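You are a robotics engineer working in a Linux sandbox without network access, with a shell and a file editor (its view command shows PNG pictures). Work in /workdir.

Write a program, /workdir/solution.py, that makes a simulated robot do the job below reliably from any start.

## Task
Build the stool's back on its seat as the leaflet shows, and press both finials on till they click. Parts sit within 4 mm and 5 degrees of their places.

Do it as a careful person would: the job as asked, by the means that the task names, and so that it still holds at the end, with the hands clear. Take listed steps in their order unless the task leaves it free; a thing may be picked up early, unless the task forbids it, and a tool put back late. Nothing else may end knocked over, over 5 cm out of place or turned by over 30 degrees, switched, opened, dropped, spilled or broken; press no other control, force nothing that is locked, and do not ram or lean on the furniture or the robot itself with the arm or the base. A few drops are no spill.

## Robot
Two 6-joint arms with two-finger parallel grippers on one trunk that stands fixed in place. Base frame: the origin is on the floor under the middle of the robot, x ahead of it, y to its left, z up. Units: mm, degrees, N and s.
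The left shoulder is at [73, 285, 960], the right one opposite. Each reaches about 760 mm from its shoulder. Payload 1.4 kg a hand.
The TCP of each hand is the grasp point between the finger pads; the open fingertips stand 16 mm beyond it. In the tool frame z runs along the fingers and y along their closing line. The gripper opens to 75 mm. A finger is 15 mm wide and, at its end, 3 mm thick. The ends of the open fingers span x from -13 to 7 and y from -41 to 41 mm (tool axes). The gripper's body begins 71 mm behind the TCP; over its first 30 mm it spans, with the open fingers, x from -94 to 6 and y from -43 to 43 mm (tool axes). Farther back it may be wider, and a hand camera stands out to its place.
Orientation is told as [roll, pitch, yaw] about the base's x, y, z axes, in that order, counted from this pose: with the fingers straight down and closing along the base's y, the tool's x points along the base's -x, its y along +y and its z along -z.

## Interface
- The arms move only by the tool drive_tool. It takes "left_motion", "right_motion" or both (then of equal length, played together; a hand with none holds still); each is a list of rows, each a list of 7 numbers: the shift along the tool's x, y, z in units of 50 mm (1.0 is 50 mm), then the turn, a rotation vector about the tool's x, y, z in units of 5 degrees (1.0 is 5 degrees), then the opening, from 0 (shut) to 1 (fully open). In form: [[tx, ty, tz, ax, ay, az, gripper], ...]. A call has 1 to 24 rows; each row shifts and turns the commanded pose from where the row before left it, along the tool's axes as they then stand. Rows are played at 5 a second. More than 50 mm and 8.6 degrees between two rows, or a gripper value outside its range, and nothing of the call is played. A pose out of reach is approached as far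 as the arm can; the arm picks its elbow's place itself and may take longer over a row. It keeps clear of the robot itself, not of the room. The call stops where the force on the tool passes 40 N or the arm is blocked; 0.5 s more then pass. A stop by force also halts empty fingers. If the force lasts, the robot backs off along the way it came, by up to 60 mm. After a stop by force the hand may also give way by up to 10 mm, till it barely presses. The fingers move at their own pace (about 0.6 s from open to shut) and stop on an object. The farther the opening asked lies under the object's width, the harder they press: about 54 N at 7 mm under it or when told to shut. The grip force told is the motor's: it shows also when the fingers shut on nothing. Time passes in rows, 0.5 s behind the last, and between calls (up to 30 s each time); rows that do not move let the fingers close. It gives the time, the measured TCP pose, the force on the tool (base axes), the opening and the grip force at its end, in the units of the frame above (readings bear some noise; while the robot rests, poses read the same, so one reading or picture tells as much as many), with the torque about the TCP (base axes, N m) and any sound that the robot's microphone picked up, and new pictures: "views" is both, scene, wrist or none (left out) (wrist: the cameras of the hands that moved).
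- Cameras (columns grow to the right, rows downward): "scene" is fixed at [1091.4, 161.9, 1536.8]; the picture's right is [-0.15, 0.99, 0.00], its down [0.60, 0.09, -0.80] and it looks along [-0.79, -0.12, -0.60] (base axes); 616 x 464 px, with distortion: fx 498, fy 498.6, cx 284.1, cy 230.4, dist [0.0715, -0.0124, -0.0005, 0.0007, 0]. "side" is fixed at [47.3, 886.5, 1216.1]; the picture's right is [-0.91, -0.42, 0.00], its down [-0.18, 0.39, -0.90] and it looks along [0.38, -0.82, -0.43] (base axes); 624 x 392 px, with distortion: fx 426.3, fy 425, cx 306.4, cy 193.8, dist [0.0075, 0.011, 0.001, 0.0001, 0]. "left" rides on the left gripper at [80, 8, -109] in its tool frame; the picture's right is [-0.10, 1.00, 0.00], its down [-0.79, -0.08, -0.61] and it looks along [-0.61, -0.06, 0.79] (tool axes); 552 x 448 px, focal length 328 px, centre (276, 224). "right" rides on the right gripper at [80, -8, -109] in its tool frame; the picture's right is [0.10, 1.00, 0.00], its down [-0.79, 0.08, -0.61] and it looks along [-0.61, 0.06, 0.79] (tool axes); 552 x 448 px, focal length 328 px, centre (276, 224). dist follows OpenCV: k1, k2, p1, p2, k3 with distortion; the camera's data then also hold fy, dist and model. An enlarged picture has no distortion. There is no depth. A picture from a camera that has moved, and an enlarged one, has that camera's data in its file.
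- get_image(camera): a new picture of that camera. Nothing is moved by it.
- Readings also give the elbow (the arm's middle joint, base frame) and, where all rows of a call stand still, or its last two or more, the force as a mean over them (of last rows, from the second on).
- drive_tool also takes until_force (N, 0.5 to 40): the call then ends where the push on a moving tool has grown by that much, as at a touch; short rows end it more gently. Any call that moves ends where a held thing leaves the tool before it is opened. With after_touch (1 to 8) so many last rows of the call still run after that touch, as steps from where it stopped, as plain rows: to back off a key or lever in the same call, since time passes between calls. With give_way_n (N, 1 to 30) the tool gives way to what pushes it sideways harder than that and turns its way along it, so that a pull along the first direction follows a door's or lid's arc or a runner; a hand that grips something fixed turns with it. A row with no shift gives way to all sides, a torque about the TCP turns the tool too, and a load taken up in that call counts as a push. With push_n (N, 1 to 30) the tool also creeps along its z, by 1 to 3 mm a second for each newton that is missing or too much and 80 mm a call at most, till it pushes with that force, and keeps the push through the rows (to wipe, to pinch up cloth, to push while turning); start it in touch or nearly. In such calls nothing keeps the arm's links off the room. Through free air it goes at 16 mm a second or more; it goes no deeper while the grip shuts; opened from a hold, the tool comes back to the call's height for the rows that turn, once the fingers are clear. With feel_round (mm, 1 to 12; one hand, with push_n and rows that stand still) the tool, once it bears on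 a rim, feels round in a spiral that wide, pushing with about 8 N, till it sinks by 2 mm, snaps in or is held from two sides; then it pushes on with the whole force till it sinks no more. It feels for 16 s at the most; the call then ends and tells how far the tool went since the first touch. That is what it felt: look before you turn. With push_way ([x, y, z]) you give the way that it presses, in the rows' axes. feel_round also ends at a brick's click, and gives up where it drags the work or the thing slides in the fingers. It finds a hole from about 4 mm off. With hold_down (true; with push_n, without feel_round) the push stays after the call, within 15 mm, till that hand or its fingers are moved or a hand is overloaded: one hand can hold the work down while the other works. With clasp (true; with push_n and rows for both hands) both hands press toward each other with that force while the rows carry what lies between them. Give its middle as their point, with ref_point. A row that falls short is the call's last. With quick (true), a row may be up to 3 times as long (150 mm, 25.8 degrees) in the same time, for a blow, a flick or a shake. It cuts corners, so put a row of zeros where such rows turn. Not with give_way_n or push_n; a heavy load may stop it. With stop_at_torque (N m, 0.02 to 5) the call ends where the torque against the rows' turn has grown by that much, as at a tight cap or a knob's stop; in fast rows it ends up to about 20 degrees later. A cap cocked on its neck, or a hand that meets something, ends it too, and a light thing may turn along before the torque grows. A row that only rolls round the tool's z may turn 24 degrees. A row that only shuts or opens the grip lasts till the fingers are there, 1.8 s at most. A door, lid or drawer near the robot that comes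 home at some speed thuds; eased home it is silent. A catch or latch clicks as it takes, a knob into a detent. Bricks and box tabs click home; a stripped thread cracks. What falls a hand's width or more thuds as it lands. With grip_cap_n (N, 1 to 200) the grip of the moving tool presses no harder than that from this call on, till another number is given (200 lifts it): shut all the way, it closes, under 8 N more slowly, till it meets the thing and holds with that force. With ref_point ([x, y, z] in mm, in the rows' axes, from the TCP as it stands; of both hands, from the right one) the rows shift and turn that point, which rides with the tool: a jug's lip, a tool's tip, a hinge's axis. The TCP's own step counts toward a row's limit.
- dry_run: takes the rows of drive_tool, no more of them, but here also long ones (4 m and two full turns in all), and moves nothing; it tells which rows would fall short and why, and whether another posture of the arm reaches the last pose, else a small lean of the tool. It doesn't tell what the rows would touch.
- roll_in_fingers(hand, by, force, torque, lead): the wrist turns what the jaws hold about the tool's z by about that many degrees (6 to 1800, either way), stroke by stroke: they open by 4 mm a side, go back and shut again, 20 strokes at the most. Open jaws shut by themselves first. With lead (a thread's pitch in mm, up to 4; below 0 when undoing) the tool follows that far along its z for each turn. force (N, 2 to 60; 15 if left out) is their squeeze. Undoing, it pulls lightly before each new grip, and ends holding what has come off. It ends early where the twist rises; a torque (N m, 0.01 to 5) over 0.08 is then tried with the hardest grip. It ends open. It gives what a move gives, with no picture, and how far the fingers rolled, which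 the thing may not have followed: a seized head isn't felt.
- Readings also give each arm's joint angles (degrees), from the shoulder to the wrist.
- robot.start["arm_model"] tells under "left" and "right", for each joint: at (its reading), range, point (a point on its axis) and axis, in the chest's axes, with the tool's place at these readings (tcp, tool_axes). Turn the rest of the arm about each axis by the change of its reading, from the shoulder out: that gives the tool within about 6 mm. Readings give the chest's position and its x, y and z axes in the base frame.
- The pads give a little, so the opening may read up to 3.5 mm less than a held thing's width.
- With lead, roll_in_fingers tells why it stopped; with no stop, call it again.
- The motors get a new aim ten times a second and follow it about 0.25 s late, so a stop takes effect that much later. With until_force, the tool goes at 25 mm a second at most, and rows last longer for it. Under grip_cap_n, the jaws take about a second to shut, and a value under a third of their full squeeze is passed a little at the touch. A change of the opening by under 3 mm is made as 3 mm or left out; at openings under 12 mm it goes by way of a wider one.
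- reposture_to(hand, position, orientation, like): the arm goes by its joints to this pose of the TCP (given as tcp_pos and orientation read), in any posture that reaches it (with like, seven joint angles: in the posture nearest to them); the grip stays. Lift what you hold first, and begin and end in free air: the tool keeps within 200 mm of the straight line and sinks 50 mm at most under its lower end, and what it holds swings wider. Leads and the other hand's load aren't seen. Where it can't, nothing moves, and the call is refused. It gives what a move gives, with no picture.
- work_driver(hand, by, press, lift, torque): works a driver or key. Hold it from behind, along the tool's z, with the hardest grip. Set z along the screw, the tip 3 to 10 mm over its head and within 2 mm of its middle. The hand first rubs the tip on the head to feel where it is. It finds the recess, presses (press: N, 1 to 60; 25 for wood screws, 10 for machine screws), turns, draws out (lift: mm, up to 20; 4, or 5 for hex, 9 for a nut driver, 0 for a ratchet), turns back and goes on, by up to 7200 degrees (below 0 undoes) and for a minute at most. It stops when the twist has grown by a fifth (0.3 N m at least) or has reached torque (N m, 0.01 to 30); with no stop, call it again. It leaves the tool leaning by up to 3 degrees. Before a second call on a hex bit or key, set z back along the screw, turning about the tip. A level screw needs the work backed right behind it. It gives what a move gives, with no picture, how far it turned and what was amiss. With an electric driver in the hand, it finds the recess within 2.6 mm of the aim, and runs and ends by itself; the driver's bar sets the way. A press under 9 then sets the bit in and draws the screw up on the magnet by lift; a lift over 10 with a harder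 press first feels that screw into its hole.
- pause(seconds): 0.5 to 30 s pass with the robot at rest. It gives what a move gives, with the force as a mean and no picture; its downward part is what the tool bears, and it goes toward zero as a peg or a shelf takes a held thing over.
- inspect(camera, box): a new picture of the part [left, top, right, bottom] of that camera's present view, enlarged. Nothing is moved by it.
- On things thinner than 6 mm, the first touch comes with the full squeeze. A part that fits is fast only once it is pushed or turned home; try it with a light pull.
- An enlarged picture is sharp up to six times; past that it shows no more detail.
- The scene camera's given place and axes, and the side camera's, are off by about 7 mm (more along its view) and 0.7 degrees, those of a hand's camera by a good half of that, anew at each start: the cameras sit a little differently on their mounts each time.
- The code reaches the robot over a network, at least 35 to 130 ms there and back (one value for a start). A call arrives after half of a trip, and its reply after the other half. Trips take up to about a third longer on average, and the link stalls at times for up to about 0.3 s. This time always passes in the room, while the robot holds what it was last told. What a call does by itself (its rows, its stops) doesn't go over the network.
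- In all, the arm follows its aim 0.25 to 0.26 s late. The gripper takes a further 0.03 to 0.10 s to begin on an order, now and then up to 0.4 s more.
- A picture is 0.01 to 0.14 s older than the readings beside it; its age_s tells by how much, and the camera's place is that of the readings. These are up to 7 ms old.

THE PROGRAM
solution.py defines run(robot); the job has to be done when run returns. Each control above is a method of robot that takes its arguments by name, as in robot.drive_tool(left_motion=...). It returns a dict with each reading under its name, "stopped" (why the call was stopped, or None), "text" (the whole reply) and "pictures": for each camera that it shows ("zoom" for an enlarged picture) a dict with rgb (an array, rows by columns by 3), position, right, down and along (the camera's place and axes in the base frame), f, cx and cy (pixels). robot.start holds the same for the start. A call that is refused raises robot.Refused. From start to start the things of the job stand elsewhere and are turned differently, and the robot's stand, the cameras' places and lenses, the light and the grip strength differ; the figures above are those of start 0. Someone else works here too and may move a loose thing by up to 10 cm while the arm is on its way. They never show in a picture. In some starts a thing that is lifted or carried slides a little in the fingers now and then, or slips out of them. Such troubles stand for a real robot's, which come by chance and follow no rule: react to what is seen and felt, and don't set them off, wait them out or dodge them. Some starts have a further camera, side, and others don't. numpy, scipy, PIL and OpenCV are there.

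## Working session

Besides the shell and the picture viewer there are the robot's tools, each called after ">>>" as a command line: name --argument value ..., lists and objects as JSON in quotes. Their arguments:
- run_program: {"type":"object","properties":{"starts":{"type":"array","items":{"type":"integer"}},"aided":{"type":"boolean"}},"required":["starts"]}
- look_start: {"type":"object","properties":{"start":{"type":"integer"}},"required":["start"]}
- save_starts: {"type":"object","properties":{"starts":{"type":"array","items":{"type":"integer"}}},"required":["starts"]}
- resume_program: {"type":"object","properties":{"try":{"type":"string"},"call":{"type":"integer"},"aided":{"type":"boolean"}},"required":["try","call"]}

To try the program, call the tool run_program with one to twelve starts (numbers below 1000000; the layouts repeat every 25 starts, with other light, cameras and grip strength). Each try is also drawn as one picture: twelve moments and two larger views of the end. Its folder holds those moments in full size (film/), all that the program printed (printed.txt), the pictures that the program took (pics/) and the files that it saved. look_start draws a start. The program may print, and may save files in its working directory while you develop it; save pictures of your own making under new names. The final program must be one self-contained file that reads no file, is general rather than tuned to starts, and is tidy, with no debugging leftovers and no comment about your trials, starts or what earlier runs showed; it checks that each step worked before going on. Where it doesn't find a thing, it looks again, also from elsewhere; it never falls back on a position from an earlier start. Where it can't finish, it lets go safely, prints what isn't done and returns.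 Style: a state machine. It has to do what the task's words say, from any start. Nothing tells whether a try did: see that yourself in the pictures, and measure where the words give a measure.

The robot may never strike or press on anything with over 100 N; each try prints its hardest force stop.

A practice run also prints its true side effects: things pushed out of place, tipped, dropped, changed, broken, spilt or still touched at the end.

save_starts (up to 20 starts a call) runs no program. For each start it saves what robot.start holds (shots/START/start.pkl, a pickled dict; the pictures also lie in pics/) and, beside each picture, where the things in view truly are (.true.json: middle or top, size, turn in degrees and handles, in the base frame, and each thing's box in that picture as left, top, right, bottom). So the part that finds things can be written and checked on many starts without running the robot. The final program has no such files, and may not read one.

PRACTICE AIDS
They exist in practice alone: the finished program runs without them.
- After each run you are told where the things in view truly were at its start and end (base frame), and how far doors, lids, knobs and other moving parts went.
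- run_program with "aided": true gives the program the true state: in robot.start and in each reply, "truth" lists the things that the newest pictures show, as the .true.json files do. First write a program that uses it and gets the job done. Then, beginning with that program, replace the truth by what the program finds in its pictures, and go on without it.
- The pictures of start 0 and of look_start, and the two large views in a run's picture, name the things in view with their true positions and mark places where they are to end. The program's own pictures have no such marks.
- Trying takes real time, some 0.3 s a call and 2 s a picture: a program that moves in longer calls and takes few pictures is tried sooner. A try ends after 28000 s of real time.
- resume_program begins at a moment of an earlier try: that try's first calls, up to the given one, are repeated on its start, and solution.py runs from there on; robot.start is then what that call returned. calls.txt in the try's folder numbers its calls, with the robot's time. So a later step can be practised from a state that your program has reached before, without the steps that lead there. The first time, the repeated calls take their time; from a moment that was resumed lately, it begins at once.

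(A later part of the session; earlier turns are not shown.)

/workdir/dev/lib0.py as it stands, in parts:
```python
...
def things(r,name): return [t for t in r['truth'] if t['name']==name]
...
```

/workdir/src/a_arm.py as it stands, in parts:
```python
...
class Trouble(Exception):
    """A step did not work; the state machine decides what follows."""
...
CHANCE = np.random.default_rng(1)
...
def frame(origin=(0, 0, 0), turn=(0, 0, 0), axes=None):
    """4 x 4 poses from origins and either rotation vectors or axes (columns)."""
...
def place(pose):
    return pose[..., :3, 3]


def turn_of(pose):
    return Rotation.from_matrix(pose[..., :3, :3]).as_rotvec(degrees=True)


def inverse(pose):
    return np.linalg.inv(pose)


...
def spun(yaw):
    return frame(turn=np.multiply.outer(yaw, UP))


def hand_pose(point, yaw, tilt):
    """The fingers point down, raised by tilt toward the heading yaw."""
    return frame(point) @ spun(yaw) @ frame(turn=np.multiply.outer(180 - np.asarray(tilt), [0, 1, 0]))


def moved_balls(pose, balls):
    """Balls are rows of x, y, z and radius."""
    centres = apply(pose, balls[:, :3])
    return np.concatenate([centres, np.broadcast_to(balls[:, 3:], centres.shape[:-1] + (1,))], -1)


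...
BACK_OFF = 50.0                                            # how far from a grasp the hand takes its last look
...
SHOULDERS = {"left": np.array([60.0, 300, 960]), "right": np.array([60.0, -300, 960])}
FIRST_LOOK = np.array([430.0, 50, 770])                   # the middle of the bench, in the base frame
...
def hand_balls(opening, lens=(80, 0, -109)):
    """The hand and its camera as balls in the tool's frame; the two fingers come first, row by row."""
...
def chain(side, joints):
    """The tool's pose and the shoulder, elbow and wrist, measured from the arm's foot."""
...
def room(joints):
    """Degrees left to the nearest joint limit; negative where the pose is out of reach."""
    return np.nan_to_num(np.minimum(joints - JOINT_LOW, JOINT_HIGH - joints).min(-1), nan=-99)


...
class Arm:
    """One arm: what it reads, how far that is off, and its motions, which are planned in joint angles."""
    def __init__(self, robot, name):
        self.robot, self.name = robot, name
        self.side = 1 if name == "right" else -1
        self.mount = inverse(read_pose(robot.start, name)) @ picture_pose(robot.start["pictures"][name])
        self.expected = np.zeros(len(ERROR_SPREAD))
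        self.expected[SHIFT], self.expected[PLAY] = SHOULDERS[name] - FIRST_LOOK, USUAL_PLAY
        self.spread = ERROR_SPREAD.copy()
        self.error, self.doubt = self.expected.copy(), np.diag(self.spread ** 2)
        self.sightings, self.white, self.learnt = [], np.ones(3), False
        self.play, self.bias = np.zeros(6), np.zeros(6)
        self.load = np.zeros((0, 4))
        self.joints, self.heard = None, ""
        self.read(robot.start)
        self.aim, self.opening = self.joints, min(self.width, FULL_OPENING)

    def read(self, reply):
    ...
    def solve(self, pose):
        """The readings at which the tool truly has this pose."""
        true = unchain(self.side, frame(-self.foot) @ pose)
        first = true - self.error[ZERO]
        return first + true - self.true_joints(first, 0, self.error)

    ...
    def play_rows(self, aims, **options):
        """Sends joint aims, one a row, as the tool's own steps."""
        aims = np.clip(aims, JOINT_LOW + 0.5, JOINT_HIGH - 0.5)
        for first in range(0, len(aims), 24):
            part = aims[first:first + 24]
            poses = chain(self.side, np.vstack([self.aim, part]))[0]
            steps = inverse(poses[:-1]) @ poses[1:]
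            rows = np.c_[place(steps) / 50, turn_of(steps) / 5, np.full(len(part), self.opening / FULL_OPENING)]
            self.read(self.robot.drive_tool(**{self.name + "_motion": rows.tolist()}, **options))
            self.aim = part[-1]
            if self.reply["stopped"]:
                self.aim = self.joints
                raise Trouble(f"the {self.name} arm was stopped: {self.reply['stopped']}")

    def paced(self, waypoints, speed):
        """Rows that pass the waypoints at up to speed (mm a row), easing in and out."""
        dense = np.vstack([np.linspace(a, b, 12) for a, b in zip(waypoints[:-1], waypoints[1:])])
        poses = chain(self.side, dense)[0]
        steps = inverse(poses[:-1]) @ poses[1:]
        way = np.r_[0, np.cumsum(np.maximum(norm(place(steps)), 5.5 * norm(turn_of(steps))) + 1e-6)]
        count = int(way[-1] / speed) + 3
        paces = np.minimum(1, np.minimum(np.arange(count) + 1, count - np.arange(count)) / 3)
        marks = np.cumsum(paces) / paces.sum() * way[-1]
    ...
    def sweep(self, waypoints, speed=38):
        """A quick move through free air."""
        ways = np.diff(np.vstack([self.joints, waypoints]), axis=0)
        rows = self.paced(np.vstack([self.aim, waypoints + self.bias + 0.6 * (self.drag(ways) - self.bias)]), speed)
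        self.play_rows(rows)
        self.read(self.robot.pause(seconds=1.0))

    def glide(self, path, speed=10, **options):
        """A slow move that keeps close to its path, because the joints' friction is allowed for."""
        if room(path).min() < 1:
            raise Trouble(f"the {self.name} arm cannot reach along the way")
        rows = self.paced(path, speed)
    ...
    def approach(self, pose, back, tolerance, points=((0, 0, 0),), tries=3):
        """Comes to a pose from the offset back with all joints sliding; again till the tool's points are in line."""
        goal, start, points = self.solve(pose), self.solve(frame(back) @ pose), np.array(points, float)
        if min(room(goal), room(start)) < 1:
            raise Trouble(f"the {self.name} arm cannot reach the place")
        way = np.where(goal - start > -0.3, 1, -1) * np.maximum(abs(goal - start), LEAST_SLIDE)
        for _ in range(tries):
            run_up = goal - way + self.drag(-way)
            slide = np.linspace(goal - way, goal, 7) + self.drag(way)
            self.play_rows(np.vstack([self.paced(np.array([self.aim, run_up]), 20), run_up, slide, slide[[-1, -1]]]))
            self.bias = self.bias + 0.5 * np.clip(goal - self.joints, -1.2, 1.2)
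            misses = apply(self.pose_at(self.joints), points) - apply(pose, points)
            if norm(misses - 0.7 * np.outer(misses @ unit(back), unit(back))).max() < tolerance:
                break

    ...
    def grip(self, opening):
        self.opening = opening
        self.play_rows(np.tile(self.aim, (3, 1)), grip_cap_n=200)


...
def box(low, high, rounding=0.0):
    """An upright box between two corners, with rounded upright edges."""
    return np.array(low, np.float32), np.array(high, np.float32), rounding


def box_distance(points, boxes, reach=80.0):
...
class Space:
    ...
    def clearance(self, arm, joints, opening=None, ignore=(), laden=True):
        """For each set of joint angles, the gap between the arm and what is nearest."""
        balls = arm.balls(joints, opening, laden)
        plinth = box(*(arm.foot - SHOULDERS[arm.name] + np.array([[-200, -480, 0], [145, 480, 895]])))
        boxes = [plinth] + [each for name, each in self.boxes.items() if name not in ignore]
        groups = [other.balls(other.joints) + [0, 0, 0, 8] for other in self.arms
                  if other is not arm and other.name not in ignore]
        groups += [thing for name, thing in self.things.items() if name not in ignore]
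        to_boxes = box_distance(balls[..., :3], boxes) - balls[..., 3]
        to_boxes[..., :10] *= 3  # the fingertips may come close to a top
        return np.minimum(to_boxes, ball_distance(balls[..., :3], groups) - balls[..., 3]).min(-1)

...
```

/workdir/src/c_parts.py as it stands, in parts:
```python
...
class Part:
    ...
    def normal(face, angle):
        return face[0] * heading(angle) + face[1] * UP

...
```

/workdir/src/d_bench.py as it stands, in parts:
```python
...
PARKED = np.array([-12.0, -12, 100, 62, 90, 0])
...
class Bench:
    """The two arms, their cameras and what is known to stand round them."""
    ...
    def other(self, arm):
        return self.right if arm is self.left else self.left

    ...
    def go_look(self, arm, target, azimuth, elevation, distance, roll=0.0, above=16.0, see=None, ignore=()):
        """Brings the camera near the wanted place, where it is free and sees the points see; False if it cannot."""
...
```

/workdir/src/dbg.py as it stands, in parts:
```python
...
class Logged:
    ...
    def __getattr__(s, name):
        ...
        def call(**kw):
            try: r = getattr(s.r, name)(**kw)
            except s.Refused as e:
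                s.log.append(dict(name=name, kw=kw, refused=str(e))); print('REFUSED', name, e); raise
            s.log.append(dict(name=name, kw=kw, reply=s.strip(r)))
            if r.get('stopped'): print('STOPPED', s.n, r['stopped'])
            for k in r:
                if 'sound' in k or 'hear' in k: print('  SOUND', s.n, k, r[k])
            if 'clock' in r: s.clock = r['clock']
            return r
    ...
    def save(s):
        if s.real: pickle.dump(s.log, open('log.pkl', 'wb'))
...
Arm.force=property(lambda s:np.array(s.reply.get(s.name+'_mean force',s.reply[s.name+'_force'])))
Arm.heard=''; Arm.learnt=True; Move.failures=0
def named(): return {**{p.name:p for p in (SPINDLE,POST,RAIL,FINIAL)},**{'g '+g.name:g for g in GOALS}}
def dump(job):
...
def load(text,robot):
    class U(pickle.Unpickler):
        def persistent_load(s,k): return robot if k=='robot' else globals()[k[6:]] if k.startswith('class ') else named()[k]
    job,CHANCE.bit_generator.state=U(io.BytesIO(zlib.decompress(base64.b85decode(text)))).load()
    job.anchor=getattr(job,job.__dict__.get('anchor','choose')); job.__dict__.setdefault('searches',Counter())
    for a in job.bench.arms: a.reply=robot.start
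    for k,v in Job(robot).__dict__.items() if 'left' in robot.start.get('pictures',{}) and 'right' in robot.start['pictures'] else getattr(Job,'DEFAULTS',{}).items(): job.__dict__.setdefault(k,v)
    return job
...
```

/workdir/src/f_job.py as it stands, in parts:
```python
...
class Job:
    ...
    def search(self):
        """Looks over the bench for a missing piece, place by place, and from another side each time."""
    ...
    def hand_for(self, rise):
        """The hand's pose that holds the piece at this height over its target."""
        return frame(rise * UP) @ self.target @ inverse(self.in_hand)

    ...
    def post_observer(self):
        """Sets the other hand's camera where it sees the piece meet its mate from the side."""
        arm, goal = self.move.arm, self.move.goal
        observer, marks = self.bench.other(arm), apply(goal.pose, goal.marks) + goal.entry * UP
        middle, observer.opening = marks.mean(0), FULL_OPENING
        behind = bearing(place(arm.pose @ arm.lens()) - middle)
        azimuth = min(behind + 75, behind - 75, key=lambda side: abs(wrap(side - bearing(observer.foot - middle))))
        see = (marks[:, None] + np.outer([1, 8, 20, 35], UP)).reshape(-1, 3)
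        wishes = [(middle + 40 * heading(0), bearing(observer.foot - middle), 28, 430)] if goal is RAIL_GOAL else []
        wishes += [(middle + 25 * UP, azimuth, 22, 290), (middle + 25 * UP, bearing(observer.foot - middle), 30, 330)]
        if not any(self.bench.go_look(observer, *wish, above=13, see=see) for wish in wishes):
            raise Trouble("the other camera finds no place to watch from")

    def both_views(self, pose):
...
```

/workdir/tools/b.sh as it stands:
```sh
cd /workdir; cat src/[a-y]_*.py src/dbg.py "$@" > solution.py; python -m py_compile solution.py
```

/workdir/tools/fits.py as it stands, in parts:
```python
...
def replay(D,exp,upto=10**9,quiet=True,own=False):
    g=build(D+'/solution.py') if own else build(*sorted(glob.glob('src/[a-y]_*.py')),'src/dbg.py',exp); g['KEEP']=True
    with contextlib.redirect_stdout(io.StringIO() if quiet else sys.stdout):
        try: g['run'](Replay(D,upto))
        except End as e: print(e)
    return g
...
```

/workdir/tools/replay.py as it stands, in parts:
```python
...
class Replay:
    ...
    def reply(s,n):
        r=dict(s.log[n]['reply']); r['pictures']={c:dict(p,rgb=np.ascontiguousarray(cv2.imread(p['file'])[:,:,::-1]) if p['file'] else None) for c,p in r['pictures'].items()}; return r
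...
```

```bash
cd /workdir && cat > dev/x4.py <<'E'

import re
def run(robot):
    robot=Logged(robot); B=Bench(robot); out=[]
    L,R=B.arms
    def dry(arm,aims,opening):
        poses=chain(arm.side,np.vstack([arm.aim,aims]))[0]; steps=inverse(poses[:-1])@poses[1:]
        rows=np.c_[place(steps)/50,turn_of(steps)/5,np.full(len(aims),opening/75)]
        return robot.dry_run(**{arm.name+'_motion':rows.tolist()})['text']
    def first(t):
        m=re.search(r'row (\d+): ([^;]*);',t); return (int(m.group(1)),m.group(2)) if m else (None,None)
    def probe(arm,goal,opening,tag):
        s=np.linspace(0,1,25)[1:]; t=dry(arm,arm.aim+np.outer(s,goal-arm.aim),opening)
        if len(out)<4: print(t[:600])
        k,why=first(t)
        if k is None: out.append((tag,arm.name,B.other(arm).aim.copy(),B.other(arm).opening,opening,goal,'free')); return
        lo,hi=max(k-2,0)/24,k/24
        s=np.r_[np.linspace(0,lo,11)[1:],np.linspace(lo,hi,15)[1:]]; k2,why2=first(dry(arm,arm.aim+np.outer(s,goal-arm.aim),opening))
        if k2: out.append((tag,arm.name,B.other(arm).aim.copy(),B.other(arm).opening,opening,arm.aim+s[k2-1]*(goal-arm.aim),why2))
    def targets(arm,lo,hi,n,tilts=(-30,85)):
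        res=[]
        while len(res)<n:
            p=CHANCE.uniform(lo,hi); q=arm.solve(hand_pose(p-FIRST_LOOK,CHANCE.uniform(-120,120),CHANCE.uniform(*tilts))@spun(CHANCE.normal()*10))
            if room(q)>3: res.append(q)
        return res
    try:
        L.sweep(np.array([PARKED])); R.sweep(np.array([PARKED]))
        print(R.aim-R.joints)
        for q in targets(R,[120,-480,750],[290,-30,900],130): probe(R,q,CHANCE.choice([40,75]),'body')
        for q in targets(R,[100,-480,900],[300,-100,1100],60): probe(R,q,75,'own')
        for obs,op in (([30,25,110,-15,90,0],75),([45,40,90,-10,70,20],75),([20,30,100,10,120,-30],45)):
            L.opening=op; L.sweep(np.array([obs],float)); c=place(L.pose)+FIRST_LOOK; print('left at',c)
            for q in targets(R,c+[-130,-170,-90],c+[110,20,90],45,(20,80)): probe(R,q,CHANCE.choice([20,45,75]),'arm')
        pickle.dump(out,open('probe.pkl','wb'))
        L.sweep(np.array([PARKED]))
        def rep(tag): print(tag,robot.n,'t %.1f'%robot.clock,'q',R.joints,'aim-q',R.aim-R.joints,[R.reply[k] for k in R.reply if 'reach' in k])
        A=np.array([30.,30,110,10,90,0])
        R.sweep(np.array([A])); rep('A')
        R.sweep(np.array([PARKED])); rep('P')
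        R.play_rows(R.paced(np.array([R.aim,[0,-25,145,60,90,0]]),30)); rep('blocked')
        r=robot.reposture_to(hand='right',position=R.reply['right_tcp_pos'],orientation=R.reply['right_orientation'],like=R.reply['right_joint angles']); R.aim=R.joints; R.read(r); print(r['text'][:1500]); rep('repost')
        R.sweep(np.array([PARKED])); rep('P')
        R.sweep(np.array([A])); rep('A')
        R.grip(0)
        r=robot.reposture_to(hand='right',position=R.reply['right_tcp_pos'],orientation=R.reply['right_orientation'],like=R.reply['right_joint angles']); R.aim=R.joints; R.read(r); print(r['text'][:1500]); rep('repost')
        R.sweep(np.array([PARKED])); rep('P')
        R.sweep(np.array([A])); rep('A')
    except Exception: traceback.print_exc(file=sys.stdout)
    robot.save()
E
sh tools/b.sh dev/x4.py
```

```text
(no output)
```

>>> run_program --starts '[1]' --aided true

```text
start 1: the program ran to its end; ended at 100 s after 479 calls; force stops 0; side effects: none; picture: runs/021_start1/film.png
truly, at the start (base frame, mm): back post middle [575.0, -390.0, 842.0], turned -90.0 degrees; spindle middle [505.0, -250.0, 827.0], turned -90.0 degrees; spindle middle [435.0, -320.0, 827.0], turned -90.0 degrees; spindle middle [505.0, -320.0, 827.0], turned -90.0 degrees; spindle middle [505.0, -390.0, 827.0], turned -90.0 degrees; spindle middle [575.0, -320.0, 827.0], turned -90.0 degrees; spindle middle [435.0, -250.0, 827.0], turned -90.0 degrees; back post middle [575.0, -250.0, 842.0], turned -90.0 degrees; back rail middle [453.0, 358.0, 756.0], turned 3.0 degrees; ball finial middle [535.0, -198.0, 754.0], turned 47.0 degrees; ball finial middle [303.0, -199.0, 754.0], turned -33.0 degrees; stool seat middle [458.0, 0.0, 754.0], turned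 -90.0 degrees
truly, at the end (base frame, mm): back post middle [575.0, -390.0, 842.0], turned -90.0 degrees; spindle middle [505.0, -250.0, 827.0], turned -90.0 degrees; spindle middle [435.0, -320.0, 827.0], turned -90.0 degrees; spindle middle [505.0, -320.0, 827.0], turned -90.0 degrees; spindle middle [505.0, -390.0, 827.0], turned -90.0 degrees; spindle middle [575.0, -320.0, 827.0], turned -90.0 degrees; spindle middle [435.0, -250.0, 827.0], turned -90.0 degrees; back post middle [575.0, -250.0, 842.0], turned -90.0 degrees; back rail middle [453.0, 358.0, 756.0], turned 3.0 degrees; ball finial middle [535.0, -198.0, 754.0], turned 47.0 degrees; ball finial middle [303.0, -199.0, 754.0], turned -33.0 degrees; stool seat middle [458.0, 0.0, 754.0], turned -90.0 degrees
meet the robot's body; short by 7.0 mm and 1.0 degrees; no clear posture reaches the last pose from here)
every row is in reach
left at [521.6  33.4 915.1]
left at [ 426.8 -165.2  904.6]
left at [548.8 226.7 888.9]
A 465 t 71.5 q [ 30.1  29.6 109.5  10.8  90.2   0.7] aim-q [-0.   1.2  0.9 -1.2  0.1 -0.5] []
P 467 t 76.3 q [-12.2 -11.9 100.2  61.8  90.   -0.5] aim-q [ 0.  -0.8 -0.6  0.6 -0.2  0.2] []
blocked 468 t 78.7 q [ -2.9 -22.  134.1  61.6  90.   -0.5] aim-q [ 2.9 -3.  10.9 -1.6 -0.   0.5] ["row 9 (row 9: the arm would meet the robot's body; short by 28.0 mm and 4.0 degrees)"]
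clock: 79.5
left_tcp_pos: [339.9, 359.2, 1054.4]
left_orientation: [0.3, -29.4, 11.5]
left_force: [0.4, -0.3, -2.3]
left_torque: [0.05, 0.0, 0.01]
left_width: 45.0
left_finger_force: 0.1
left_joint angles: [-11.8, -12.4, 0.0, 100.7, 62.3, 90.2, -0.3]
left_elbow: [24.1, 291.9, 1218.0]
right_tcp_pos: [212.9, -308.5, 924.3]
right_orientation: [-0.1, -6.3, -2.4]
right_force: [-0.4, -0.8, -0.1]
right_torque: [0.02, 0.0, 0.01]
right_width: 75.0
right_finger_force: 0.0
right_joint angles: [-2.9, -22.0, 0.0, 134.2, 61.5, 90.1, -0.5]
right_elbow: [-19.2, -296.0, 1205.1]
chest position: [-0.1, 0.1, 959.9]
chest axes: [[1.0, 0.0, 0.0], [0.0, 1.0, 0.0], [0.0, 0.0, 1.0]]
repost 469 t 79.5 q [ -3.  -22.  134.2  61.6  90.   -0.6] aim-q [ 0.1  0.1 -0.   0.1  0.   0.1] []
P 471 t 83.3 q [-11.6 -12.  100.7  61.7  90.    0.1] aim-q [-0.5  0.8 -1.1  0.7 -0.   0.2] []
A 473 t 88.1 q [ 29.9  29.7 109.6  10.5  89.8   0.3] aim-q [ 0.2  1.1  0.8 -0.9  0.2 -0.4] []
clock: 90.4
left_tcp_pos: [340.0, 359.6, 1055.4]
left_orientation: [0.3, -29.6, 11.6]
left_force: [-0.6, -0.2, -2.3]
left_torque: [0.07, -0.03, -0.01]
left_width: 45.0
left_finger_force: 0.0
left_joint angles: [-11.9, -12.4, 0.0, 100.5, 62.3, 90.1, -0.3]
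left_elbow: [24.1, 291.9, 1218.0]
right_tcp_pos: [440.1, -80.7, 813.3]
right_orientation: [0.4, -30.3, 29.6]
right_force: [-0.1, 0.0, 1.1]
right_torque: [-0.01, 0.01, -0.02]
right_width: 0.0
right_finger_force: 38.8
right_joint angles: [29.9, 29.6, 0.0, 109.7, 10.5, 89.7, 0.2]
right_elbow: [190.0, -225.0, 1190.1]
chest position: [-0.1, 0.1, 959.9]
chest axes: [[1.0, 0.0, 0.0], [0.0, 1.0, 0.0], [0.0, 0.0, 1.0]]
repost 475 t 90.4 q [ 29.9  29.6 109.7  10.4  89.7   0.2] aim-q [ 0.1  0.1 -0.   0.   0.1  0. ] []
P 477 t 95.2 q [-11.8 -11.8 100.3  61.6  90.1  -0.5] aim-q [-0.3 -0.9 -0.7  0.8  0.1  0.3] []
A 479 t 100.3 q [ 29.8  29.4 110.   10.6  89.7   0.6] aim-q [ 0.4  1.4  0.4 -1.   0.2 -0.3] []
```

```bash
cd /workdir && cat > dev/t21.py <<'E'
import sys,pickle,glob,re,collections
import numpy as np
np.set_printoptions(precision=0,suppress=True,linewidth=200)
g={}; exec(open('/workdir/src/a_arm.py').read(),g); globals().update(g)
O=pickle.load(open('/workdir/runs/021_start1/probe.pkl','rb'))
def balls(nm,q,opening):
    side=1 if nm=='right' else -1
    pose,(shoulder,elbow,wrist)=chain(side,q)
    hand=hand_balls(opening,(80,-8*side,-109))
    links=np.stack([(shoulder+2*elbow)/3]+[elbow+(wrist-elbow)*k/5 for k in range(6)],-2); links=np.c_[links,np.full(7,45.)]
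    up=np.array([shoulder+(elbow-shoulder)*k/8 for k in range(-2,6)])
    return np.vstack([moved_balls(pose,hand),links])+np.r_[SHOULDERS[nm],0],up+SHOULDERS[nm],frame(SHOULDERS[nm])@pose
plinth=box([-200,-480,0],[145,480,895])
print(collections.Counter((o[0],o[6]) for o in O))
if __name__=='__main__':
  rows=[]
  for tag,nm,oq,oo,op,q,why in O:
    B,up,P=balls(nm,q,op); OB,_,_=balls('left',oq,oo)
    d=box_distance(B[:51,:3],[plinth],200)-B[:51,3]; du=cdist(B[:51,:3],up)-B[:51,3:]; dd=cdist(B[:,:3],OB[:,:3])-B[:,3:]-OB[:,3]
    col=np.hypot(B[:51,0]-60,B[:51,1]+300)-B[:51,3]+1000*(B[:51,2]>990)
    rows.append((why[-12:],tag,d.min(),d.argmin(),du.min(),*np.unravel_index(du.argmin(),du.shape),col.min(),dd.min(),*np.unravel_index(dd.argmin(),dd.shape),q,B[d.argmin(),:3]))
  for r in sorted(rows,key=lambda r:(r[0],r[8] if 'arm' in r[0] else r[2])):
    if r[0]!='free' or r[2]<30 or r[4]<90 or r[8]<30: print('%s %s plinth %.0f b%d | own %.0f b%d u%d col %.0f | other %.0f b%d b%d  %s %s'%r)
E
python dev/t21.py | cut -c1-170
```

```text
Counter({('arm', 'free'): 84, ('body', 'free'): 62, ('own', 'free'): 53, ('arm', 'the arm would meet the other arm'): 35, ('body', "the arm would meet the robot's body"):
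free body plinth -32 b7 | own 52 b42 u0 col 105 | other 418 b52 b52  [-39. -39. 162.  31. 127.  64.] [ 114. -450.  856.]
free body plinth -31 b0 | own 78 b48 u1 col 104 | other 315 b47 b51  [ 68. -21. 145.  33.  81. -24.] [112. -94. 866.]
free body plinth -28 b48 | own 70 b48 u0 col 90 | other 510 b52 b52  [-29.  -2. 152.  17.  80. -18.] [ 130. -381.  884.]
free body plinth -23 b48 | own 204 b42 u3 col 227 | other 250 b57 b51  [ 69.  15. 120.  58. 141.  90.] [113. -51. 889.]
free body plinth -16 b48 | own 215 b47 u5 col 237 | other 340 b57 b51  [ 52.  15. 130.  31. 102.  81.] [134. -27. 896.]
free body plinth -11 b6 | own 83 b48 u2 col 96 | other 457 b52 b52  [-63. -15. 140.  49.  87. -29.] [ 137. -440.  878.]
free body plinth -10 b3 | own 69 b17 u0 col 99 | other 414 b52 b52  [-55. -29. 144.  60. 101.  78.] [ 137. -408.  884.]
free body plinth -10 b6 | own 80 b32 u0 col 109 | other 463 b52 b52  [-30. -22. 146.  56. 100. -86.] [ 138. -428.  884.]
free own plinth -9 b3 | own 65 b1 u0 col 96 | other 481 b52 b52  [-55. -10. 136.  66.  81.  31.] [ 131. -373.  888.]
free body plinth -4 b17 | own 62 b48 u2 col 82 | other 487 b52 b52  [-55.  -9. 139.  42.  91.   3.] [ 133. -482.  893.]
free body plinth -4 b48 | own 149 b48 u1 col 160 | other 414 b57 b29  [ 36.  10. 137.  25.  99.  38.] [ 158. -153.  898.]
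free body plinth -3 b48 | own 107 b48 u1 col 119 | other 414 b57 b51  [ 39.   7. 144.  29.  90.  36.] [ 108. -173.  909.]
free body plinth -1 b35 | own 44 b35 u0 col 84 | other 481 b48 b51  [ -8. -18. 155.  44.  75. 100.] [ 153. -310.  893.]
free body plinth -0 b48 | own 162 b46 u2 col 182 | other 528 b52 b52  [-54.   2. 151.   9.  52. -62.] [ 132. -497.  838.]
free body plinth 1 b1 | own 91 b48 u4 col 157 | other 567 b51 b51  [-46.  20. 121.  65.  93.  -6.] [ 148. -443.  850.]
free body plinth 3 b48 | own 142 b48 u0 col 160 | other 420 b57 b51  [ 36.   0. 140.  22. 106.  40.] [ 163. -156.  902.]
free body plinth 12 b29 | own 113 b48 u3 col 138 | other 573 b51 b51  [-52.  20. 124.  50.  86.  16.] [ 167. -481.  881.]
free body plinth 14 b48 | own 154 b48 u2 col 167 | other 397 b57 b29  [ 39.  19. 135.  36.  79.  46.] [ 123. -127.  926.]
free body plinth 16 b15 | own 71 b21 u0 col 97 | other 435 b52 b52  [-43. -27. 146.  60.  95. 102.] [ 163. -379.  904.]
free body plinth 22 b48 | own 147 b48 u3 col 165 | other 348 b57 b29  [ 42.  24. 121.  41.  86.  16.] [ 171. -156.  923.]
free body plinth 23 b16 | own 50 b22 u0 col 63 | other 506 b54 b52  [  1. -35. 152.  49.  80. -32.] [ 174. -275.  902.]
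free body plinth 25 b48 | own 64 b48 u1 col 87 | other 492 b52 b52  [ -8. -24. 151.  39.  76. -35.] [ 132. -375.  937.]
free body plinth 26 b29 | own 163 b48 u1 col 161 | other 573 b51 b51  [-50.  21. 137.  21.  91.  41.] [ 181. -461.  822.]
free body plinth 26 b48 | own 122 b48 u1 col 146 | other 324 b47 b51  [ 57.  -7. 137.  22. 101.  10.] [ 146. -162.  938.]
free body plinth 27 b48 | own 156 b33 u4 col 179 | other 321 b57 b51  [ 53.   8. 118.  75. 124. 111.] [156. -51. 937.]
free body plinth 29 b48 | own 164 b48 u2 col 164 | other 461 b57 b29  [ 21.  28. 130.  30.  86.  35.] [ 191. -175.  880.]
free body plinth 30 b48 | own 184 b48 u4 col 201 | other 344 b57 b29  [ 40.  33. 115.  40.  89.  25.] [ 192. -127.  899.]
free own plinth 34 b2 | own 73 b2 u0 col 96 | other 465 b52 b52  [-26. -24. 133.  74.  94. -70.] [ 136. -379.  931.]
free arm plinth 35 b48 | own 73 b48 u0 col 128 | other 117 b0 b1  [-26. -34. 163.  -9.  57.  -3.] [ 197. -348.  896.]
free own plinth 38 b3 | own 83 b4 u1 col 101 | other 471 b52 b52  [-38. -15. 129.  79. 102. -62.] [ 129. -472.  935.]
free own plinth 40 b1 | own 90 b48 u3 col 168 | other 479 b52 b52  [-39. -13. 127.  59.  94.  23.] [ 183. -436.  915.]
free own plinth 41 b10 | own 83 b48 u0 col 114 | other 330 b47 b51  [ 74. -25. 141.  39. 128.  40.] [173. -80. 929.]
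free arm plinth 45 b48 | own 203 b42 u2 col 217 | other 6 b38 b23  [ 36.   9. 133.  33. 127.  69.] [ 207. -118.  877.]
free own plinth 50 b0 | own 32 b48 u4 col 81 | other 393 b52 b51  [-43. -51. 138.  74. 103.  24.] [ 155. -372.  946.]
free arm plinth 51 b48 | own 201 b47 u5 col 216 | other 12 b30 b48  [ 50.  12. 145.  -6. 150.  46.] [ 213. -124.  820.]
free own plinth 54 b0 | own 51 b48 u3 col 66 | other 403 b52 b51  [-38. -59. 141.  82.  55. -56.] [ 140. -251.  951.]
free arm plinth 58 b48 | own 87 b48 u0 col 133 | other 46 b4 b17  [ 19. -29. 151.   7.  97.  -8.] [ 208. -280.  935.]
free own plinth 59 b48 | own 67 b48 u1 col 91 | other 504 b53 b52  [  2. -23. 142.  34.  92.   7.] [ 168. -290.  967.]
free body plinth 60 b48 | own 86 b48 u2 col 106 | other 445 b47 b29  [ 24.  -6. 135.  39.  89.  -5.] [ 178. -266.  965.]
free own plinth 62 b2 | own 57 b0 u1 col 78 | other 365 b47 b51  [ 49. -21. 126.  84.  98. -37.] [ 127. -250.  959.]
free own plinth 62 b2 | own 84 b32 u3 col 104 | other 495 b52 b52  [ -6. -30. 130.  80.  97. -93.] [ 154. -376.  959.]
free own plinth 64 b3 | own 82 b1 u2 col 100 | other 490 b52 b52  [-28. -10. 122.  84.  79.  40.] [ 163. -321.  959.]
free own plinth 65 b6 | own 78 b48 u1 col 97 | other 368 b52 b51  [-54. -49. 146.  48.  70. -43.] [ 197. -395.  939.]
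free own plinth 66 b48 | own 49 b48 u0 col 107 | other 386 b52 b51  [-42. -65. 158.   8.  46.   1.] [ 171. -356.  974.]
free body plinth 67 b10 | own 57 b48 u2 col 71 | other 457 b34 b29  [ 25. -19. 138.  46.  88.  -1.] [ 214. -178.  912.]
free own plinth 71 b48 | own 77 b48 u2 col 94 | other 468 b52 b52  [-33. -18. 137.  41.  84.  -7.] [ 142. -375.  983.]
free own plinth 83 b48 | own 86 b48 u1 col 113 | other 505 b55 b52  [  3. -39. 139.  47. 140.  49.] [ 188. -276.  985.]
free arm plinth 87 b48 | own 162 b48 u1 col 179 | other -13 b38 b29  [ 20.   3. 135.  13.  84.  -6.] [ 249. -248.  907.]
free arm plinth 98 b48 | own 146 b48 u0 col 181 | other 4 b5 b7  [ 20. -16. 146.   3.  79. -21.] [ 256. -274.  924.]
free arm plinth 117 b48 | own 212 b48 u1 col 231 | other -3 b16 b3  [ 17.   1. 133.  15. 117.  44.] [ 277. -181.  912.]
free own plinth 125 b0 | own 80 b48 u3 col 201 | other 493 b34 b29  [ 13. -26. 128.  55.  92.  -1.] [ 258. -221.  952.]
free own plinth 126 b1 | own 65 b48 u5 col 989 | other 387 b52 b51  [-45. -51. 123.  73.  81.  -3.] [ 150. -410. 1023.]
free arm plinth 139 b48 | own 223 b47 u6 col 265 | other -7 b44 b29  [ 32.   3. 135.   5. 152.  50.] [ 301. -153.  885.]
free own plinth 139 b0 | own 76 b48 u5 col 993 | other 420 b34 b51  [ 54. -61. 123.  76.  77. -21.] [  67. -187. 1036.]
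free own plinth 159 b48 | own 83 b48 u4 col 1024 | other 408 b32 b51  [ 83. -53. 121.  76. 132.  43.] [  40. -264. 1071.]
free arm plinth 160 b47 | own 323 b47 u7 col 460 | other -8 b34 b33  [ 23.  42.  76.  27.  56. -46.] [ 504.  -86. 1071.]
free arm plinth 160 b47 | own 314 b47 u7 col 402 | other 19 b41 b5  [ 28.  41.  98.  -9. 101.  17.] [ 481.  -88. 1003.]
free arm plinth 160 b47 | own 285 b47 u7 col 381 | other -17 b32 b42  [ 45.  32. 114. -30. 117.   1.] [ 356.    3. 1020.]
free arm plinth 160 b47 | own 244 b48 u7 col 429 | other 19 b34 b35  [ 27.  32.  73.  53.  87. -17.] [ 477.  -79. 1137.]
free arm plinth 160 b47 | own 278 b47 u7 col 373 | other 10 b32 b15  [ 32.  33. 117. -30. 113.  13.] [ 412.  -83. 1006.]
free arm plinth 160 b47 | own 334 b46 u7 col 472 | other -6 b41 b21  [ 28.  62.  41.  55.  58. -43.] [ 539.  -23. 1049.]
free arm plinth 160 b47 | own 341 b46 u7 col 471 | other -2 b38 b37  [ 31.  51.  53.  40.  79. -35.] [ 514.   -7. 1098.]
free arm plinth 160 b47 | own 304 b46 u7 col 497 | other 18 b4 b35  [ 23.  20.  89.  27.  56. -38.] [ 443. -121. 1168.]
free arm plinth 160 b47 | own 277 b48 u7 col 510 | other 2 b28 b35  [ 32.  47.  46.  60. 104.  32.] [ 509.  -40. 1152.]
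free arm plinth 160 b47 | own 311 b48 u7 col 370 | other -18 b38 b36  [ 35.  31.  90.  17. 102.   5.] [ 445.  -30. 1093.]
free arm plinth 160 b47 | own 304 b48 u7 col 595 | other 2 b22 b37  [ 35.  50.  36.  52.  83. -16.] [ 495.   14. 1182.]
free arm plinth 160 b47 | own 285 b47 u7 col 384 | other -3 b14 b33  [ 33.  18. 115. -20.  85. -21.] [ 383.  -72. 1097.]
free arm plinth 160 b47 | own 293 b47 u7 col 412 | other -3 b44 b33  [ 37.  27. 101.   6. 126.  46.] [ 413.  -61. 1080.]
free arm plinth 160 b47 | own 285 b47 u7 col 396 | other -20 b32 b36  [ 40.  24. 113. -27. 121.  10.] [ 376.  -39. 1080.]
free arm plinth 160 b47 | own 311 b46 u7 col 407 | other 12 b34 b33  [ 21.  36.  90.  18.  53. -33.] [ 492. -122. 1057.]
free arm plinth 160 b47 | own 259 b47 u7 col 348 | other -12 b35 b29  [ 34.  34. 122. -36.  57. -29.] [374. -72. 981.]
free arm plinth 160 b47 | own 298 b47 u7 col 373 | other -13 b35 b42  [ 35.  32. 101.  13.  51. -33.] [ 413.  -38. 1039.]
free arm plinth 160 b47 | own 251 b48 u7 col 458 | other 22 b26 b35  [28. 30. 75. 46. 98.  3.] [ 474.  -77. 1148.]
free arm plinth 160 b47 | own 256 b46 u7 col 345 | other 28 b34 b35  [  3.  23.  88.  68.  62. -85.] [ 438. -248. 1122.]
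free arm plinth 160 b47 | own 262 b42 u7 col 333 | other -12 b43 b33  [ 22.  31.  83.  67. 117.  68.] [ 458. -170. 1096.]
free arm plinth 160 b47 | own 260 b48 u7 col 395 | other 21 b28 b35  [  9.  33.  71.  62.  69. -40.] [ 510. -206. 1135.]
free arm plinth 160 b47 | own 271 b46 u7 col 400 | other -7 b48 b36  [ 14.  23.  76.  70. 123.  78.] [ 449. -235. 1176.]
free arm plinth 160 b47 | own 269 b47 u7 col 310 | other -6 b44 b35  [ 25.   4. 124. -10. 130.  15.] [ 370. -161. 1129.]
free arm plinth 160 b47 | own 274 b47 u7 col 401 | other -12 b48 b30  [ 15.  46.  66.  73. 117.  96.] [ 504. -214. 1060.]
free arm plinth 160 b47 | own 222 b47 u7 col 295 | other -15 b48 b7  [  9.  25.  98.  71. 133. 106.] [ 409. -267. 1077.]
free arm plinth 160 b47 | own 236 b36 u7 col 350 | other 13 b48 b35  [  4.  22.  83.  77. 110. 110.] [ 418. -306. 1144.]
free arm plinth 160 b47 | own 354 b47 u7 col 522 | other 4 b5 b36  [ 28.  57.  56.  15.  18. -31.] [ 547.  -41. 1059.]
free arm plinth 160 b47 | own 294 b48 u7 col 469 | other -13 b36 b47  [ 42.  43.  58.  52.  80. -32.] [ 425.   57. 1127.]
free arm plinth 160 b47 | own 321 b47 u7 col 467 | other 16 b35 b36  [ 35.  53.  78.   4.  44. -50.] [467.   2. 988.]
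free arm plinth 160 b47 | own 316 b47 u7 col 456 | other 8 b34 b39  [ 43.  51.  92. -34. 105.   2.] [422.  39. 983.]
free arm plinth 160 b47 | own 323 b47 u7 col 461 | other 12 b35 b36  [ 41.  46.  90. -21.  82. -27.] [ 425.   36. 1018.]
free arm plinth 160 b47 | own 338 b47 u7 col 508 | other 5 b6 b36  [ 32.  42.  82. -22.  64.   5.] [ 493.  -33. 1092.]
free arm plinth 160 b47 | own 353 b46 u7 col 515 | other 15 b34 b47  [ 29.  56.  41.  39.  57. -35.] [ 535.  -18. 1119.]
free arm plinth 160 b47 | own 364 b46 u7 col 532 | other 2 b38 b36  [ 35.  72.  38.  30.  57. -33.] [526.  50. 997.]
free arm plinth 160 b47 | own 309 b47 u7 col 453 | other 8 b35 b39  [ 42.  55.  89. -36.  43. -24.] [424.  33. 970.]
free arm plinth 160 b47 | own 355 b46 u7 col 498 | other 17 b28 b36  [ 37.  47.  68.   3. 106.  12.] [ 489.   20. 1094.]
free arm plinth 160 b47 | own 327 b47 u7 col 502 | other 21 b35 b36  [ 31.  65.  42.  52.  39. -73.] [ 512.  -11. 1027.]
he other arm arm plinth 160 b47 | own 245 b47 u7 col 316 | other -20 b47 b35  [ 13.  29. 106.  45.  65. -86.] [ 411. -184. 1013.]
he other arm arm plinth 160 b47 | own 341 b46 u7 col 460 | other -18 b47 b47  [ 40.  55.  59.  33.  67. -28.] [ 468.   65. 1037.]
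he other arm arm plinth 160 b47 | own 349 b47 u7 col 509 | other -18 b38 b39  [ 44.  61.  71. -20. 106.   3.] [453.  83. 982.]
he other arm arm plinth 160 b47 | own 311 b48 u7 col 399 | other -15 b38 b47  [42. 38. 76. 26. 97.  7.] [ 436.   35. 1101.]
he other arm arm plinth 160 b47 | own 326 b48 u7 col 433 | other -15 b47 b47  [ 42.  49.  65.  29.  91. -16.] [ 453.   67. 1060.]
he other arm arm plinth 160 b47 | own 328 b48 u7 col 427 | other -13 b32 b47  [ 46.  37.  69.  32. 126.  28.] [ 412.   46. 1148.]
he other arm arm plinth 160 b47 | own 326 b48 u7 col 430 | other -11 b38 b47  [ 43.  47.  66.  27. 104.  12.] [ 454.   59. 1075.]
he other arm arm plinth 160 b47 | own 347 b46 u7 col 480 | other -11 b38 b47  [ 44.  47.  67.  16. 118.  26.] [ 451.   58. 1083.]
he other arm arm plinth 160 b47 | own 323 b47 u7 col 424 | other -10 b38 b47  [ 43.  32.  93.  -4. 101.  12.] [ 407.   19. 1090.]
he other arm arm plinth 160 b47 | own 342 b47 u7 col 484 | other -9 b47 b47  [ 45.  50.  77.  -8. 131.  11.] [ 436.   70. 1031.]
he other arm arm plinth 160 b47 | own 354 b47 u7 col 500 | other -9 b34 b47  [ 32.  51.  73. -10.  49.   4.] [ 522.  -18. 1051.]
he other arm arm plinth 160 b47 | own 342 b46 u7 col 451 | other -9 b47 b47  [44. 48. 73. 12. 98. 16.] [ 449.   60. 1047.]
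he other arm arm plinth 160 b47 | own 325 b48 u7 col 474 | other -7 b41 b47  [ 41.  58.  35.  43. 111.  13.] [ 490.   65. 1129.]
he other arm arm plinth 160 b47 | own 330 b48 u7 col 440 | other -4 b38 b47  [ 44.  46.  62.  36. 121.  30.] [ 447.   54. 1096.]
he other arm arm plinth 160 b47 | own 337 b47 u7 col 489 | other -4 b38 b47  [ 45.  46.  75.   6. 134.  30.] [ 428.   61. 1067.]
he other arm arm plinth 160 b47 | own 339 b46 u7 col 446 | other -3 b38 b47  [37. 40. 77. 10. 89. -1.] [ 466.   10. 1105.]
he other arm arm plinth 160 b47 | own 346 b46 u7 col 462 | other -3 b47 b47  [ 42.  50.  68.  16. 105.  21.] [ 468.   49. 1053.]
he other arm arm plinth 160 b47 | own 361 b47 u7 col 519 | other -3 b47 b47  [ 40.  56.  61.   5. 107.  19.] [ 493.   50. 1056.]
he other arm arm plinth 160 b47 | own 351 b46 u7 col 472 | other -2 b38 b47  [ 36.  55.  58.  24.  63. -11.] [ 510.   28. 1057.]
he other arm arm plinth 160 b47 | own 380 b47 u7 col 568 | other -2 b46 b36  [ 40.  79.  31.   2. 110.  18.] [529.  77. 999.]
he other arm arm plinth 160 b47 | own 330 b47 u7 col 448 | other -1 b38 b47  [38. 36. 89. -8. 87.  5.] [ 447.   -4. 1088.]
he other arm arm plinth 160 b47 | own 334 b46 u7 col 438 | other -1 b38 b47  [ 43.  35.  84.   2. 122.   6.] [ 418.   36. 1114.]
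he other arm arm plinth 160 b47 | own 297 b46 u7 col 472 | other 0 b2 b39  [ 47.  18.  90.  32. 125.  50.] [ 351.  -15. 1167.]
he other arm arm plinth 160 b47 | own 350 b46 u7 col 485 | other 1 b38 b47  [37. 45. 74. -1. 90.  4.] [ 481.   17. 1083.]
he other arm arm plinth 160 b47 | own 342 b46 u7 col 452 | other 1 b44 b9  [30. 48. 77.  4. 91.  5.] [ 520.  -42. 1038.]
he other arm arm plinth 160 b47 | own 358 b46 u7 col 489 | other 1 b47 b47  [ 39.  60.  50.  26. 107.  18.] [ 509.   51. 1051.]
he other arm arm plinth 160 b47 | own 338 b48 u7 col 440 | other 2 b47 b47  [ 42.  48.  67.  26. 110.  21.] [ 464.   47. 1064.]
he other arm arm plinth 160 b47 | own 338 b46 u7 col 439 | other 6 b41 b47  [ 44.  36.  70.  21. 130.  15.] [ 419.   49. 1155.]
he other arm arm plinth 160 b47 | own 291 b46 u7 col 328 | other 7 b0 b31  [ 47.  13. 111.   0. 129.   5.] [ 324.  -10. 1131.]
he other arm arm plinth 160 b47 | own 303 b47 u7 col 457 | other 11 b46 b35  [ 31.  54.  53.  63. 155.  84.] [ 491.  -54. 1070.]
he other arm arm plinth 160 b47 | own 320 b48 u7 col 397 | other 13 b47 b47  [ 45.  45.  77.  29. 112.  29.] [ 427.   49. 1030.]
he other arm arm plinth 160 b47 | own 347 b46 u7 col 467 | other 13 b44 b47  [ 39.  38.  71.   9. 109.   5.] [ 458.   19. 1151.]
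he other arm arm plinth 160 b47 | own 294 b48 u7 col 423 | other 17 b47 b47  [ 42.  54.  50.  62. 108.  49.] [ 469.   31. 1066.]
he other arm arm plinth 160 b47 | own 272 b48 u7 col 410 | other 21 b26 b35  [ 40.  36.  64.  72. 120.  61.] [ 424.  -26. 1145.]
he other arm arm plinth 160 b47 | own 356 b46 u7 col 499 | other 25 b38 b47  [ 33.  47.  63.  10.  83. -13.] [ 505.    4. 1116.]
robot's body body plinth -28 b2 | own 53 b48 u0 col 105 | other 391 b35 b51  [ 48. -43. 162.  26.  58. -45.] [ 118. -111.  869.]
robot's body body plinth -24 b8 | own 143 b48 u5 col 192 | other 207 b57 b51  [ 75.  21. 112.  67. 101. -27.] [124. -97. 873.]
robot's body body plinth -12 b48 | own 139 b48 u0 col 146 | other 345 b47 b51  [ 55.   8. 145.   1.  92.   6.] [ 150. -164.  860.]
robot's body body plinth 6 b20 | own 182 b48 u5 col 251 | other 208 b47 b51  [ 70.  17. 111.  57.  95. -36.] [153. -28. 903.]
robot's body body plinth 11 b48 | own 231 b48 u1 col 228 | other 327 b57 b51  [ 56.  15. 132.  13. 133.  47.] [173. -83. 848.]
robot's body body plinth 14 b30 | own 163 b46 u2 col 183 | other 368 b34 b51  [ 42.  -0. 159. -22.  49. -37.] [170. -81. 894.]
robot's body body plinth 17 b0 | own 89 b28 u1 col 103 | other 458 b47 b29  [ 24.   4. 139.  57. 108. -35.] [ 164. -310.  852.]
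robot's body body plinth 21 b38 | own 94 b44 u0 col 126 | other 446 b47 b51  [ 24. -10. 153.  34.  77. -81.] [ 177. -186.  918.]
robot's body body plinth 23 b32 | own 214 b48 u2 col 222 | other 293 b47 b51  [ 58.  22. 124.  28.  86. -38.] [178. -16. 857.]
robot's body body plinth 24 b34 | own 151 b28 u0 col 145 | other 396 b47 b51  [ 43.  14. 145.  25. 100. -60.] [ 178. -146.  826.]
robot's body body plinth 27 b44 | own 99 b48 u2 col 114 | other 414 b47 b51  [ 36.  -2. 145.  43.  99. -35.] [ 184. -219.  917.]
robot's body body plinth 29 b38 | own 152 b44 u0 col 150 | other 412 b47 b51  [ 40.  14. 149.  19. 100. -60.] [ 192. -149.  840.]
robot's body body plinth 31 b36 | own 117 b46 u1 col 117 | other 490 b48 b51  [ -6.   9. 159.  14.  64.  89.] [ 194. -311.  835.]
```

```bash
cd /workdir && python - <<'E'
import re
p='src/a_arm.py'; s=open(p).read()
s=s.replace('''            if self.reply["stopped"]:
                self.aim = self.joints
                raise Trouble(f"the {self.name} arm was stopped: {self.reply['stopped']}")
''','''            if self.reply["stopped"]:
                self.aim = self.joints
                raise Trouble(f"the {self.name} arm was stopped: {self.reply['stopped']}")
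            if "out of reach" in self.reply["text"]:
                return self.stand()

    def stand(self):
        """Makes the measured pose the commanded one; after a row has fallen short, the latter is not known."""
        position, orientation, joints = (self.reply[f"{self.name}_{key}"] for key in ("tcp_pos", "orientation", "joint angles"))
        self.aim = self.joints
        self.read(self.robot.reposture_to(hand=self.name, position=position, orientation=orientation, like=joints))
''')
s=s.replace('''        self.load = np.zeros((0, 4))
        self.joints''','''        self.load, self.ahead = np.zeros((0, 4)), np.zeros((0, 6))  # balls in the hand; postures soon to be taken
        self.joints''')
s=s.replace('''        ways = np.diff(np.vstack([self.joints, waypoints]), axis=0)
''','''        ways, self.bias = np.diff(np.vstack([self.joints, waypoints]), axis=0), 0.5 * self.bias
''')
s=s.replace('''        self.read(self.robot.pause(seconds=1.0))

    def glide(''','''        self.read(self.robot.pause(seconds=1.0))
        if abs(self.joints - waypoints[-1]).max() > 6:
            self.stand()
            raise Trouble(f"the {self.name} arm has not arrived")

    def glide(''')
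s=s.replace("self.bias = self.bias + 0.5 * np.clip(goal - self.joints, -1.2, 1.2)","self.bias = np.clip(self.bias + 0.5 * np.clip(goal - self.joints, -1.2, 1.2), -1.5, 1.5)")
s=s.replace('''        plinth = box(*(arm.foot - SHOULDERS[arm.name] + np.array([[-200, -480, 0], [145, 480, 895]])))
        boxes = [plinth] + [each for name, each in self.boxes.items() if name not in ignore]
        groups = [other.balls(other.joints) + [0, 0, 0, 8] for other in self.arms
                  if other is not arm and other.name not in ignore]
        groups += [thing for name, thing in self.things.items() if name not in ignore]
        to_boxes = box_distance(balls[..., :3], boxes) - balls[..., 3]
''','''        plinth = box(*(arm.foot - SHOULDERS[arm.name] + np.array([[-200, -500, 0], [168, 500, 915]])))
        column = box(arm.foot - [62, 62, 70], arm.foot + [62, 62, 70], 62)
        boxes = [plinth, column] + [each for name, each in self.boxes.items() if name not in ignore]
        groups = [other.balls(posture) + [0, 0, 0, 20] for other in self.arms
                  if other is not arm and other.name not in ignore for posture in (other.joints, *other.ahead)]
        groups += [thing for name, thing in self.things.items() if name not in ignore]
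        to_boxes = box_distance(balls[..., :3], boxes) - balls[..., 3]
''')
open(p,'w').write(s)
p='src/f_job.py'; s=open(p).read()
s=s.replace('''        if not any(self.bench.go_look(observer, *wish, above=13, see=see) for wish in wishes):
            raise Trouble("the other camera finds no place to watch from")
''','''        ahead = arm.solve(np.array([self.hand_for(0), self.hand_for(0) @ frame([0, 0, -BACK_OFF])]))
        arm.ahead = ahead[room(ahead) > 0]
        try:
            if not any(self.bench.go_look(observer, *wish, above=13, see=see) for wish in wishes):
                raise Trouble("the other camera finds no place to watch from")
        finally:
            arm.ahead = ahead[:0]
''')
open(p,'w').write(s)
p='src/dbg.py'; s=open(p).read()
s=s.replace("Arm.heard='';","Arm.ahead=np.zeros((0,6)); Arm.heard='';")
s=s.replace("            if r.get('stopped'): print('STOPPED', s.n, r['stopped'])\n","            if r.get('stopped'): print('STOPPED', s.n, r['stopped'])\n            for k in r:\n                if 'out of reach' in k: print('SHORT', s.n, k[:5], r[k])\n")
open(p,'w').write(s)
E
cat dev/t14.py; cat tools/lay.py; cat tools/fits.py; cat tools/replay.py
```

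```text
import sys; sys.path.insert(0,'tools')
from sf import *
import cProfile,pstats
pr=cProfile.Profile(); pr.enable(); g=from_state('015_start13',59,'take',88); pr.disable()
pstats.Stats(pr).sort_stats('cumtime').print_stats(22)
import json,glob,numpy as np
def layout(s):
    T={}
    for f in glob.glob(f'/workdir/shots/{s}/pics/*.true.json'):
        for t in json.load(open(f))['things']: T[(t['name'],tuple(t['centre']))]=t
    return list(T.values())
if __name__=='__main__':
  for s in range(25):
    T=layout(s); seat=np.array([t['centre'] for t in T if 'seat' in t['name']][0])
    print(s,seat[:2],[(t['name'][5:9],(np.array(t['centre'])-seat+[7.5,0,0])[:2].astype(int).tolist(),int(t['yaw'])) for t in T if not any(w in t['name'] for w in('spindle','post','seat'))])
"""fits.py RUN exp.py first last [cols]: replay and draw the fits between two call numbers"""
import sys,json,io,contextlib; sys.path.insert(0,'/workdir/tools')
from rp import *
def replay(D,exp,upto=10**9,quiet=True,own=False):
    g=build(D+'/solution.py') if own else build(*sorted(glob.glob('src/[a-y]_*.py')),'src/dbg.py',exp); g['KEEP']=True
    with contextlib.redirect_stdout(io.StringIO() if quiet else sys.stdout):
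        try: g['run'](Replay(D,upto))
        except End as e: print(e)
    return g
def pics(g,sel,crop=True,like=False):
    ims=[]
    for part,views,pose,r,n,cams,shown in g['FITS']:
        if not sel(n): continue
        for v,cam,sh in zip(views,cams,shown):
            p,nr=part.outline(g['place'](g['inverse'](r[0])@cam)); u=g['rays'](cam,g['apply'](r[0],p))*v.focal+v.centre
            sc,hid=g['edge_scores'](v,part,(v.camera@g['inverse'](cam)@r[0])[None],p,nr,1.5)
            H,W=v.rgb.shape[:2]; lo=np.clip(u.min(0)-25,0,[W-20,H-20]); hi=np.clip(u.max(0)+25,20,[W,H]); c=(lo+hi)/2; s=max(hi-lo); k=448/s
            M=np.array([[k,0,224-k*c[0]],[0,k,224-k*c[1]]])
            src=v.rgb[:,:,::-1] if not like else cv2.cvtColor((v.layer(part.tint)[...,3]*255).astype(np.uint8),cv2.COLOR_GRAY2BGR)
            im=cv2.warpAffine(np.ascontiguousarray(src),M,(448,448))
            for x,a,h,o in zip(u@M[:,:2].T+M[:,2],sc[0],hid[0],sh): cv2.circle(im,tuple((x*16).clip(-1e5,1e5).astype(int).tolist()),14,(128,128,128) if not o else (255,0,0) if h else (0,255,0) if a>.38 else (0,0,255),-1,cv2.LINE_AA,4)
            ims.append((im[::-1,::-1].copy(),'#%d %s %.2f'%(n,v.arm.name[0],r[1])))
    return ims
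if __name__=='__main__':
    a,b=int(sys.argv[3]),int(sys.argv[4]); g=replay(sys.argv[1],sys.argv[2],b+1,own=sys.argv[2]=='own')
    ims=pics(g,lambda n:a<=n<=b); cv2.imwrite('tmp/a.png',mont(ims,4,448,448)); print(len(ims))
import pickle,glob,cv2,numpy as np
class End(BaseException): pass
class Replay:
    replay=True
    class Refused(Exception): pass
    def __init__(s,D,upto=10**9):
        s.log=pickle.load(open(D+'/log.pkl','rb')); s.n=0; s.upto=upto; s.D=D
        num=lambda f:int(f.split('/')[-1].split('_')[0])
        fs={c:sorted(glob.glob(f'{D}/pics/*_{c}.png'),key=num) for c in('left','right','zoom','scene','side')}
        need={c:sum(c in e.get('reply',{}).get('pictures',{}) for e in s.log) for c in fs}
        for c in fs: fs[c]=[None]*(need[c]-len(fs[c]))+fs[c][max(0,len(fs[c])-need[c]):]
        for e in s.log:
            for c,p in e.get('reply',{}).get('pictures',{}).items(): p['file']=fs[c].pop(0)
        s.start=s.reply(0)
    def reply(s,n):
        r=dict(s.log[n]['reply']); r['pictures']={c:dict(p,rgb=np.ascontiguousarray(cv2.imread(p['file'])[:,:,::-1]) if p['file'] else None) for c,p in r['pictures'].items()}; return r
    def __getattr__(s,name):
        def call(**kw):
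            s.n+=1
            if s.n>=len(s.log) or s.n>s.upto: raise End('end of log')
            if s.log[s.n]['name']!=name: raise End(f'diverged at {s.n}: {name} vs {s.log[s.n]["name"]}')
            if 'refused' in s.log[s.n]: raise s.Refused(s.log[s.n]['refused'])
            return s.reply(s.n)
        return call
```

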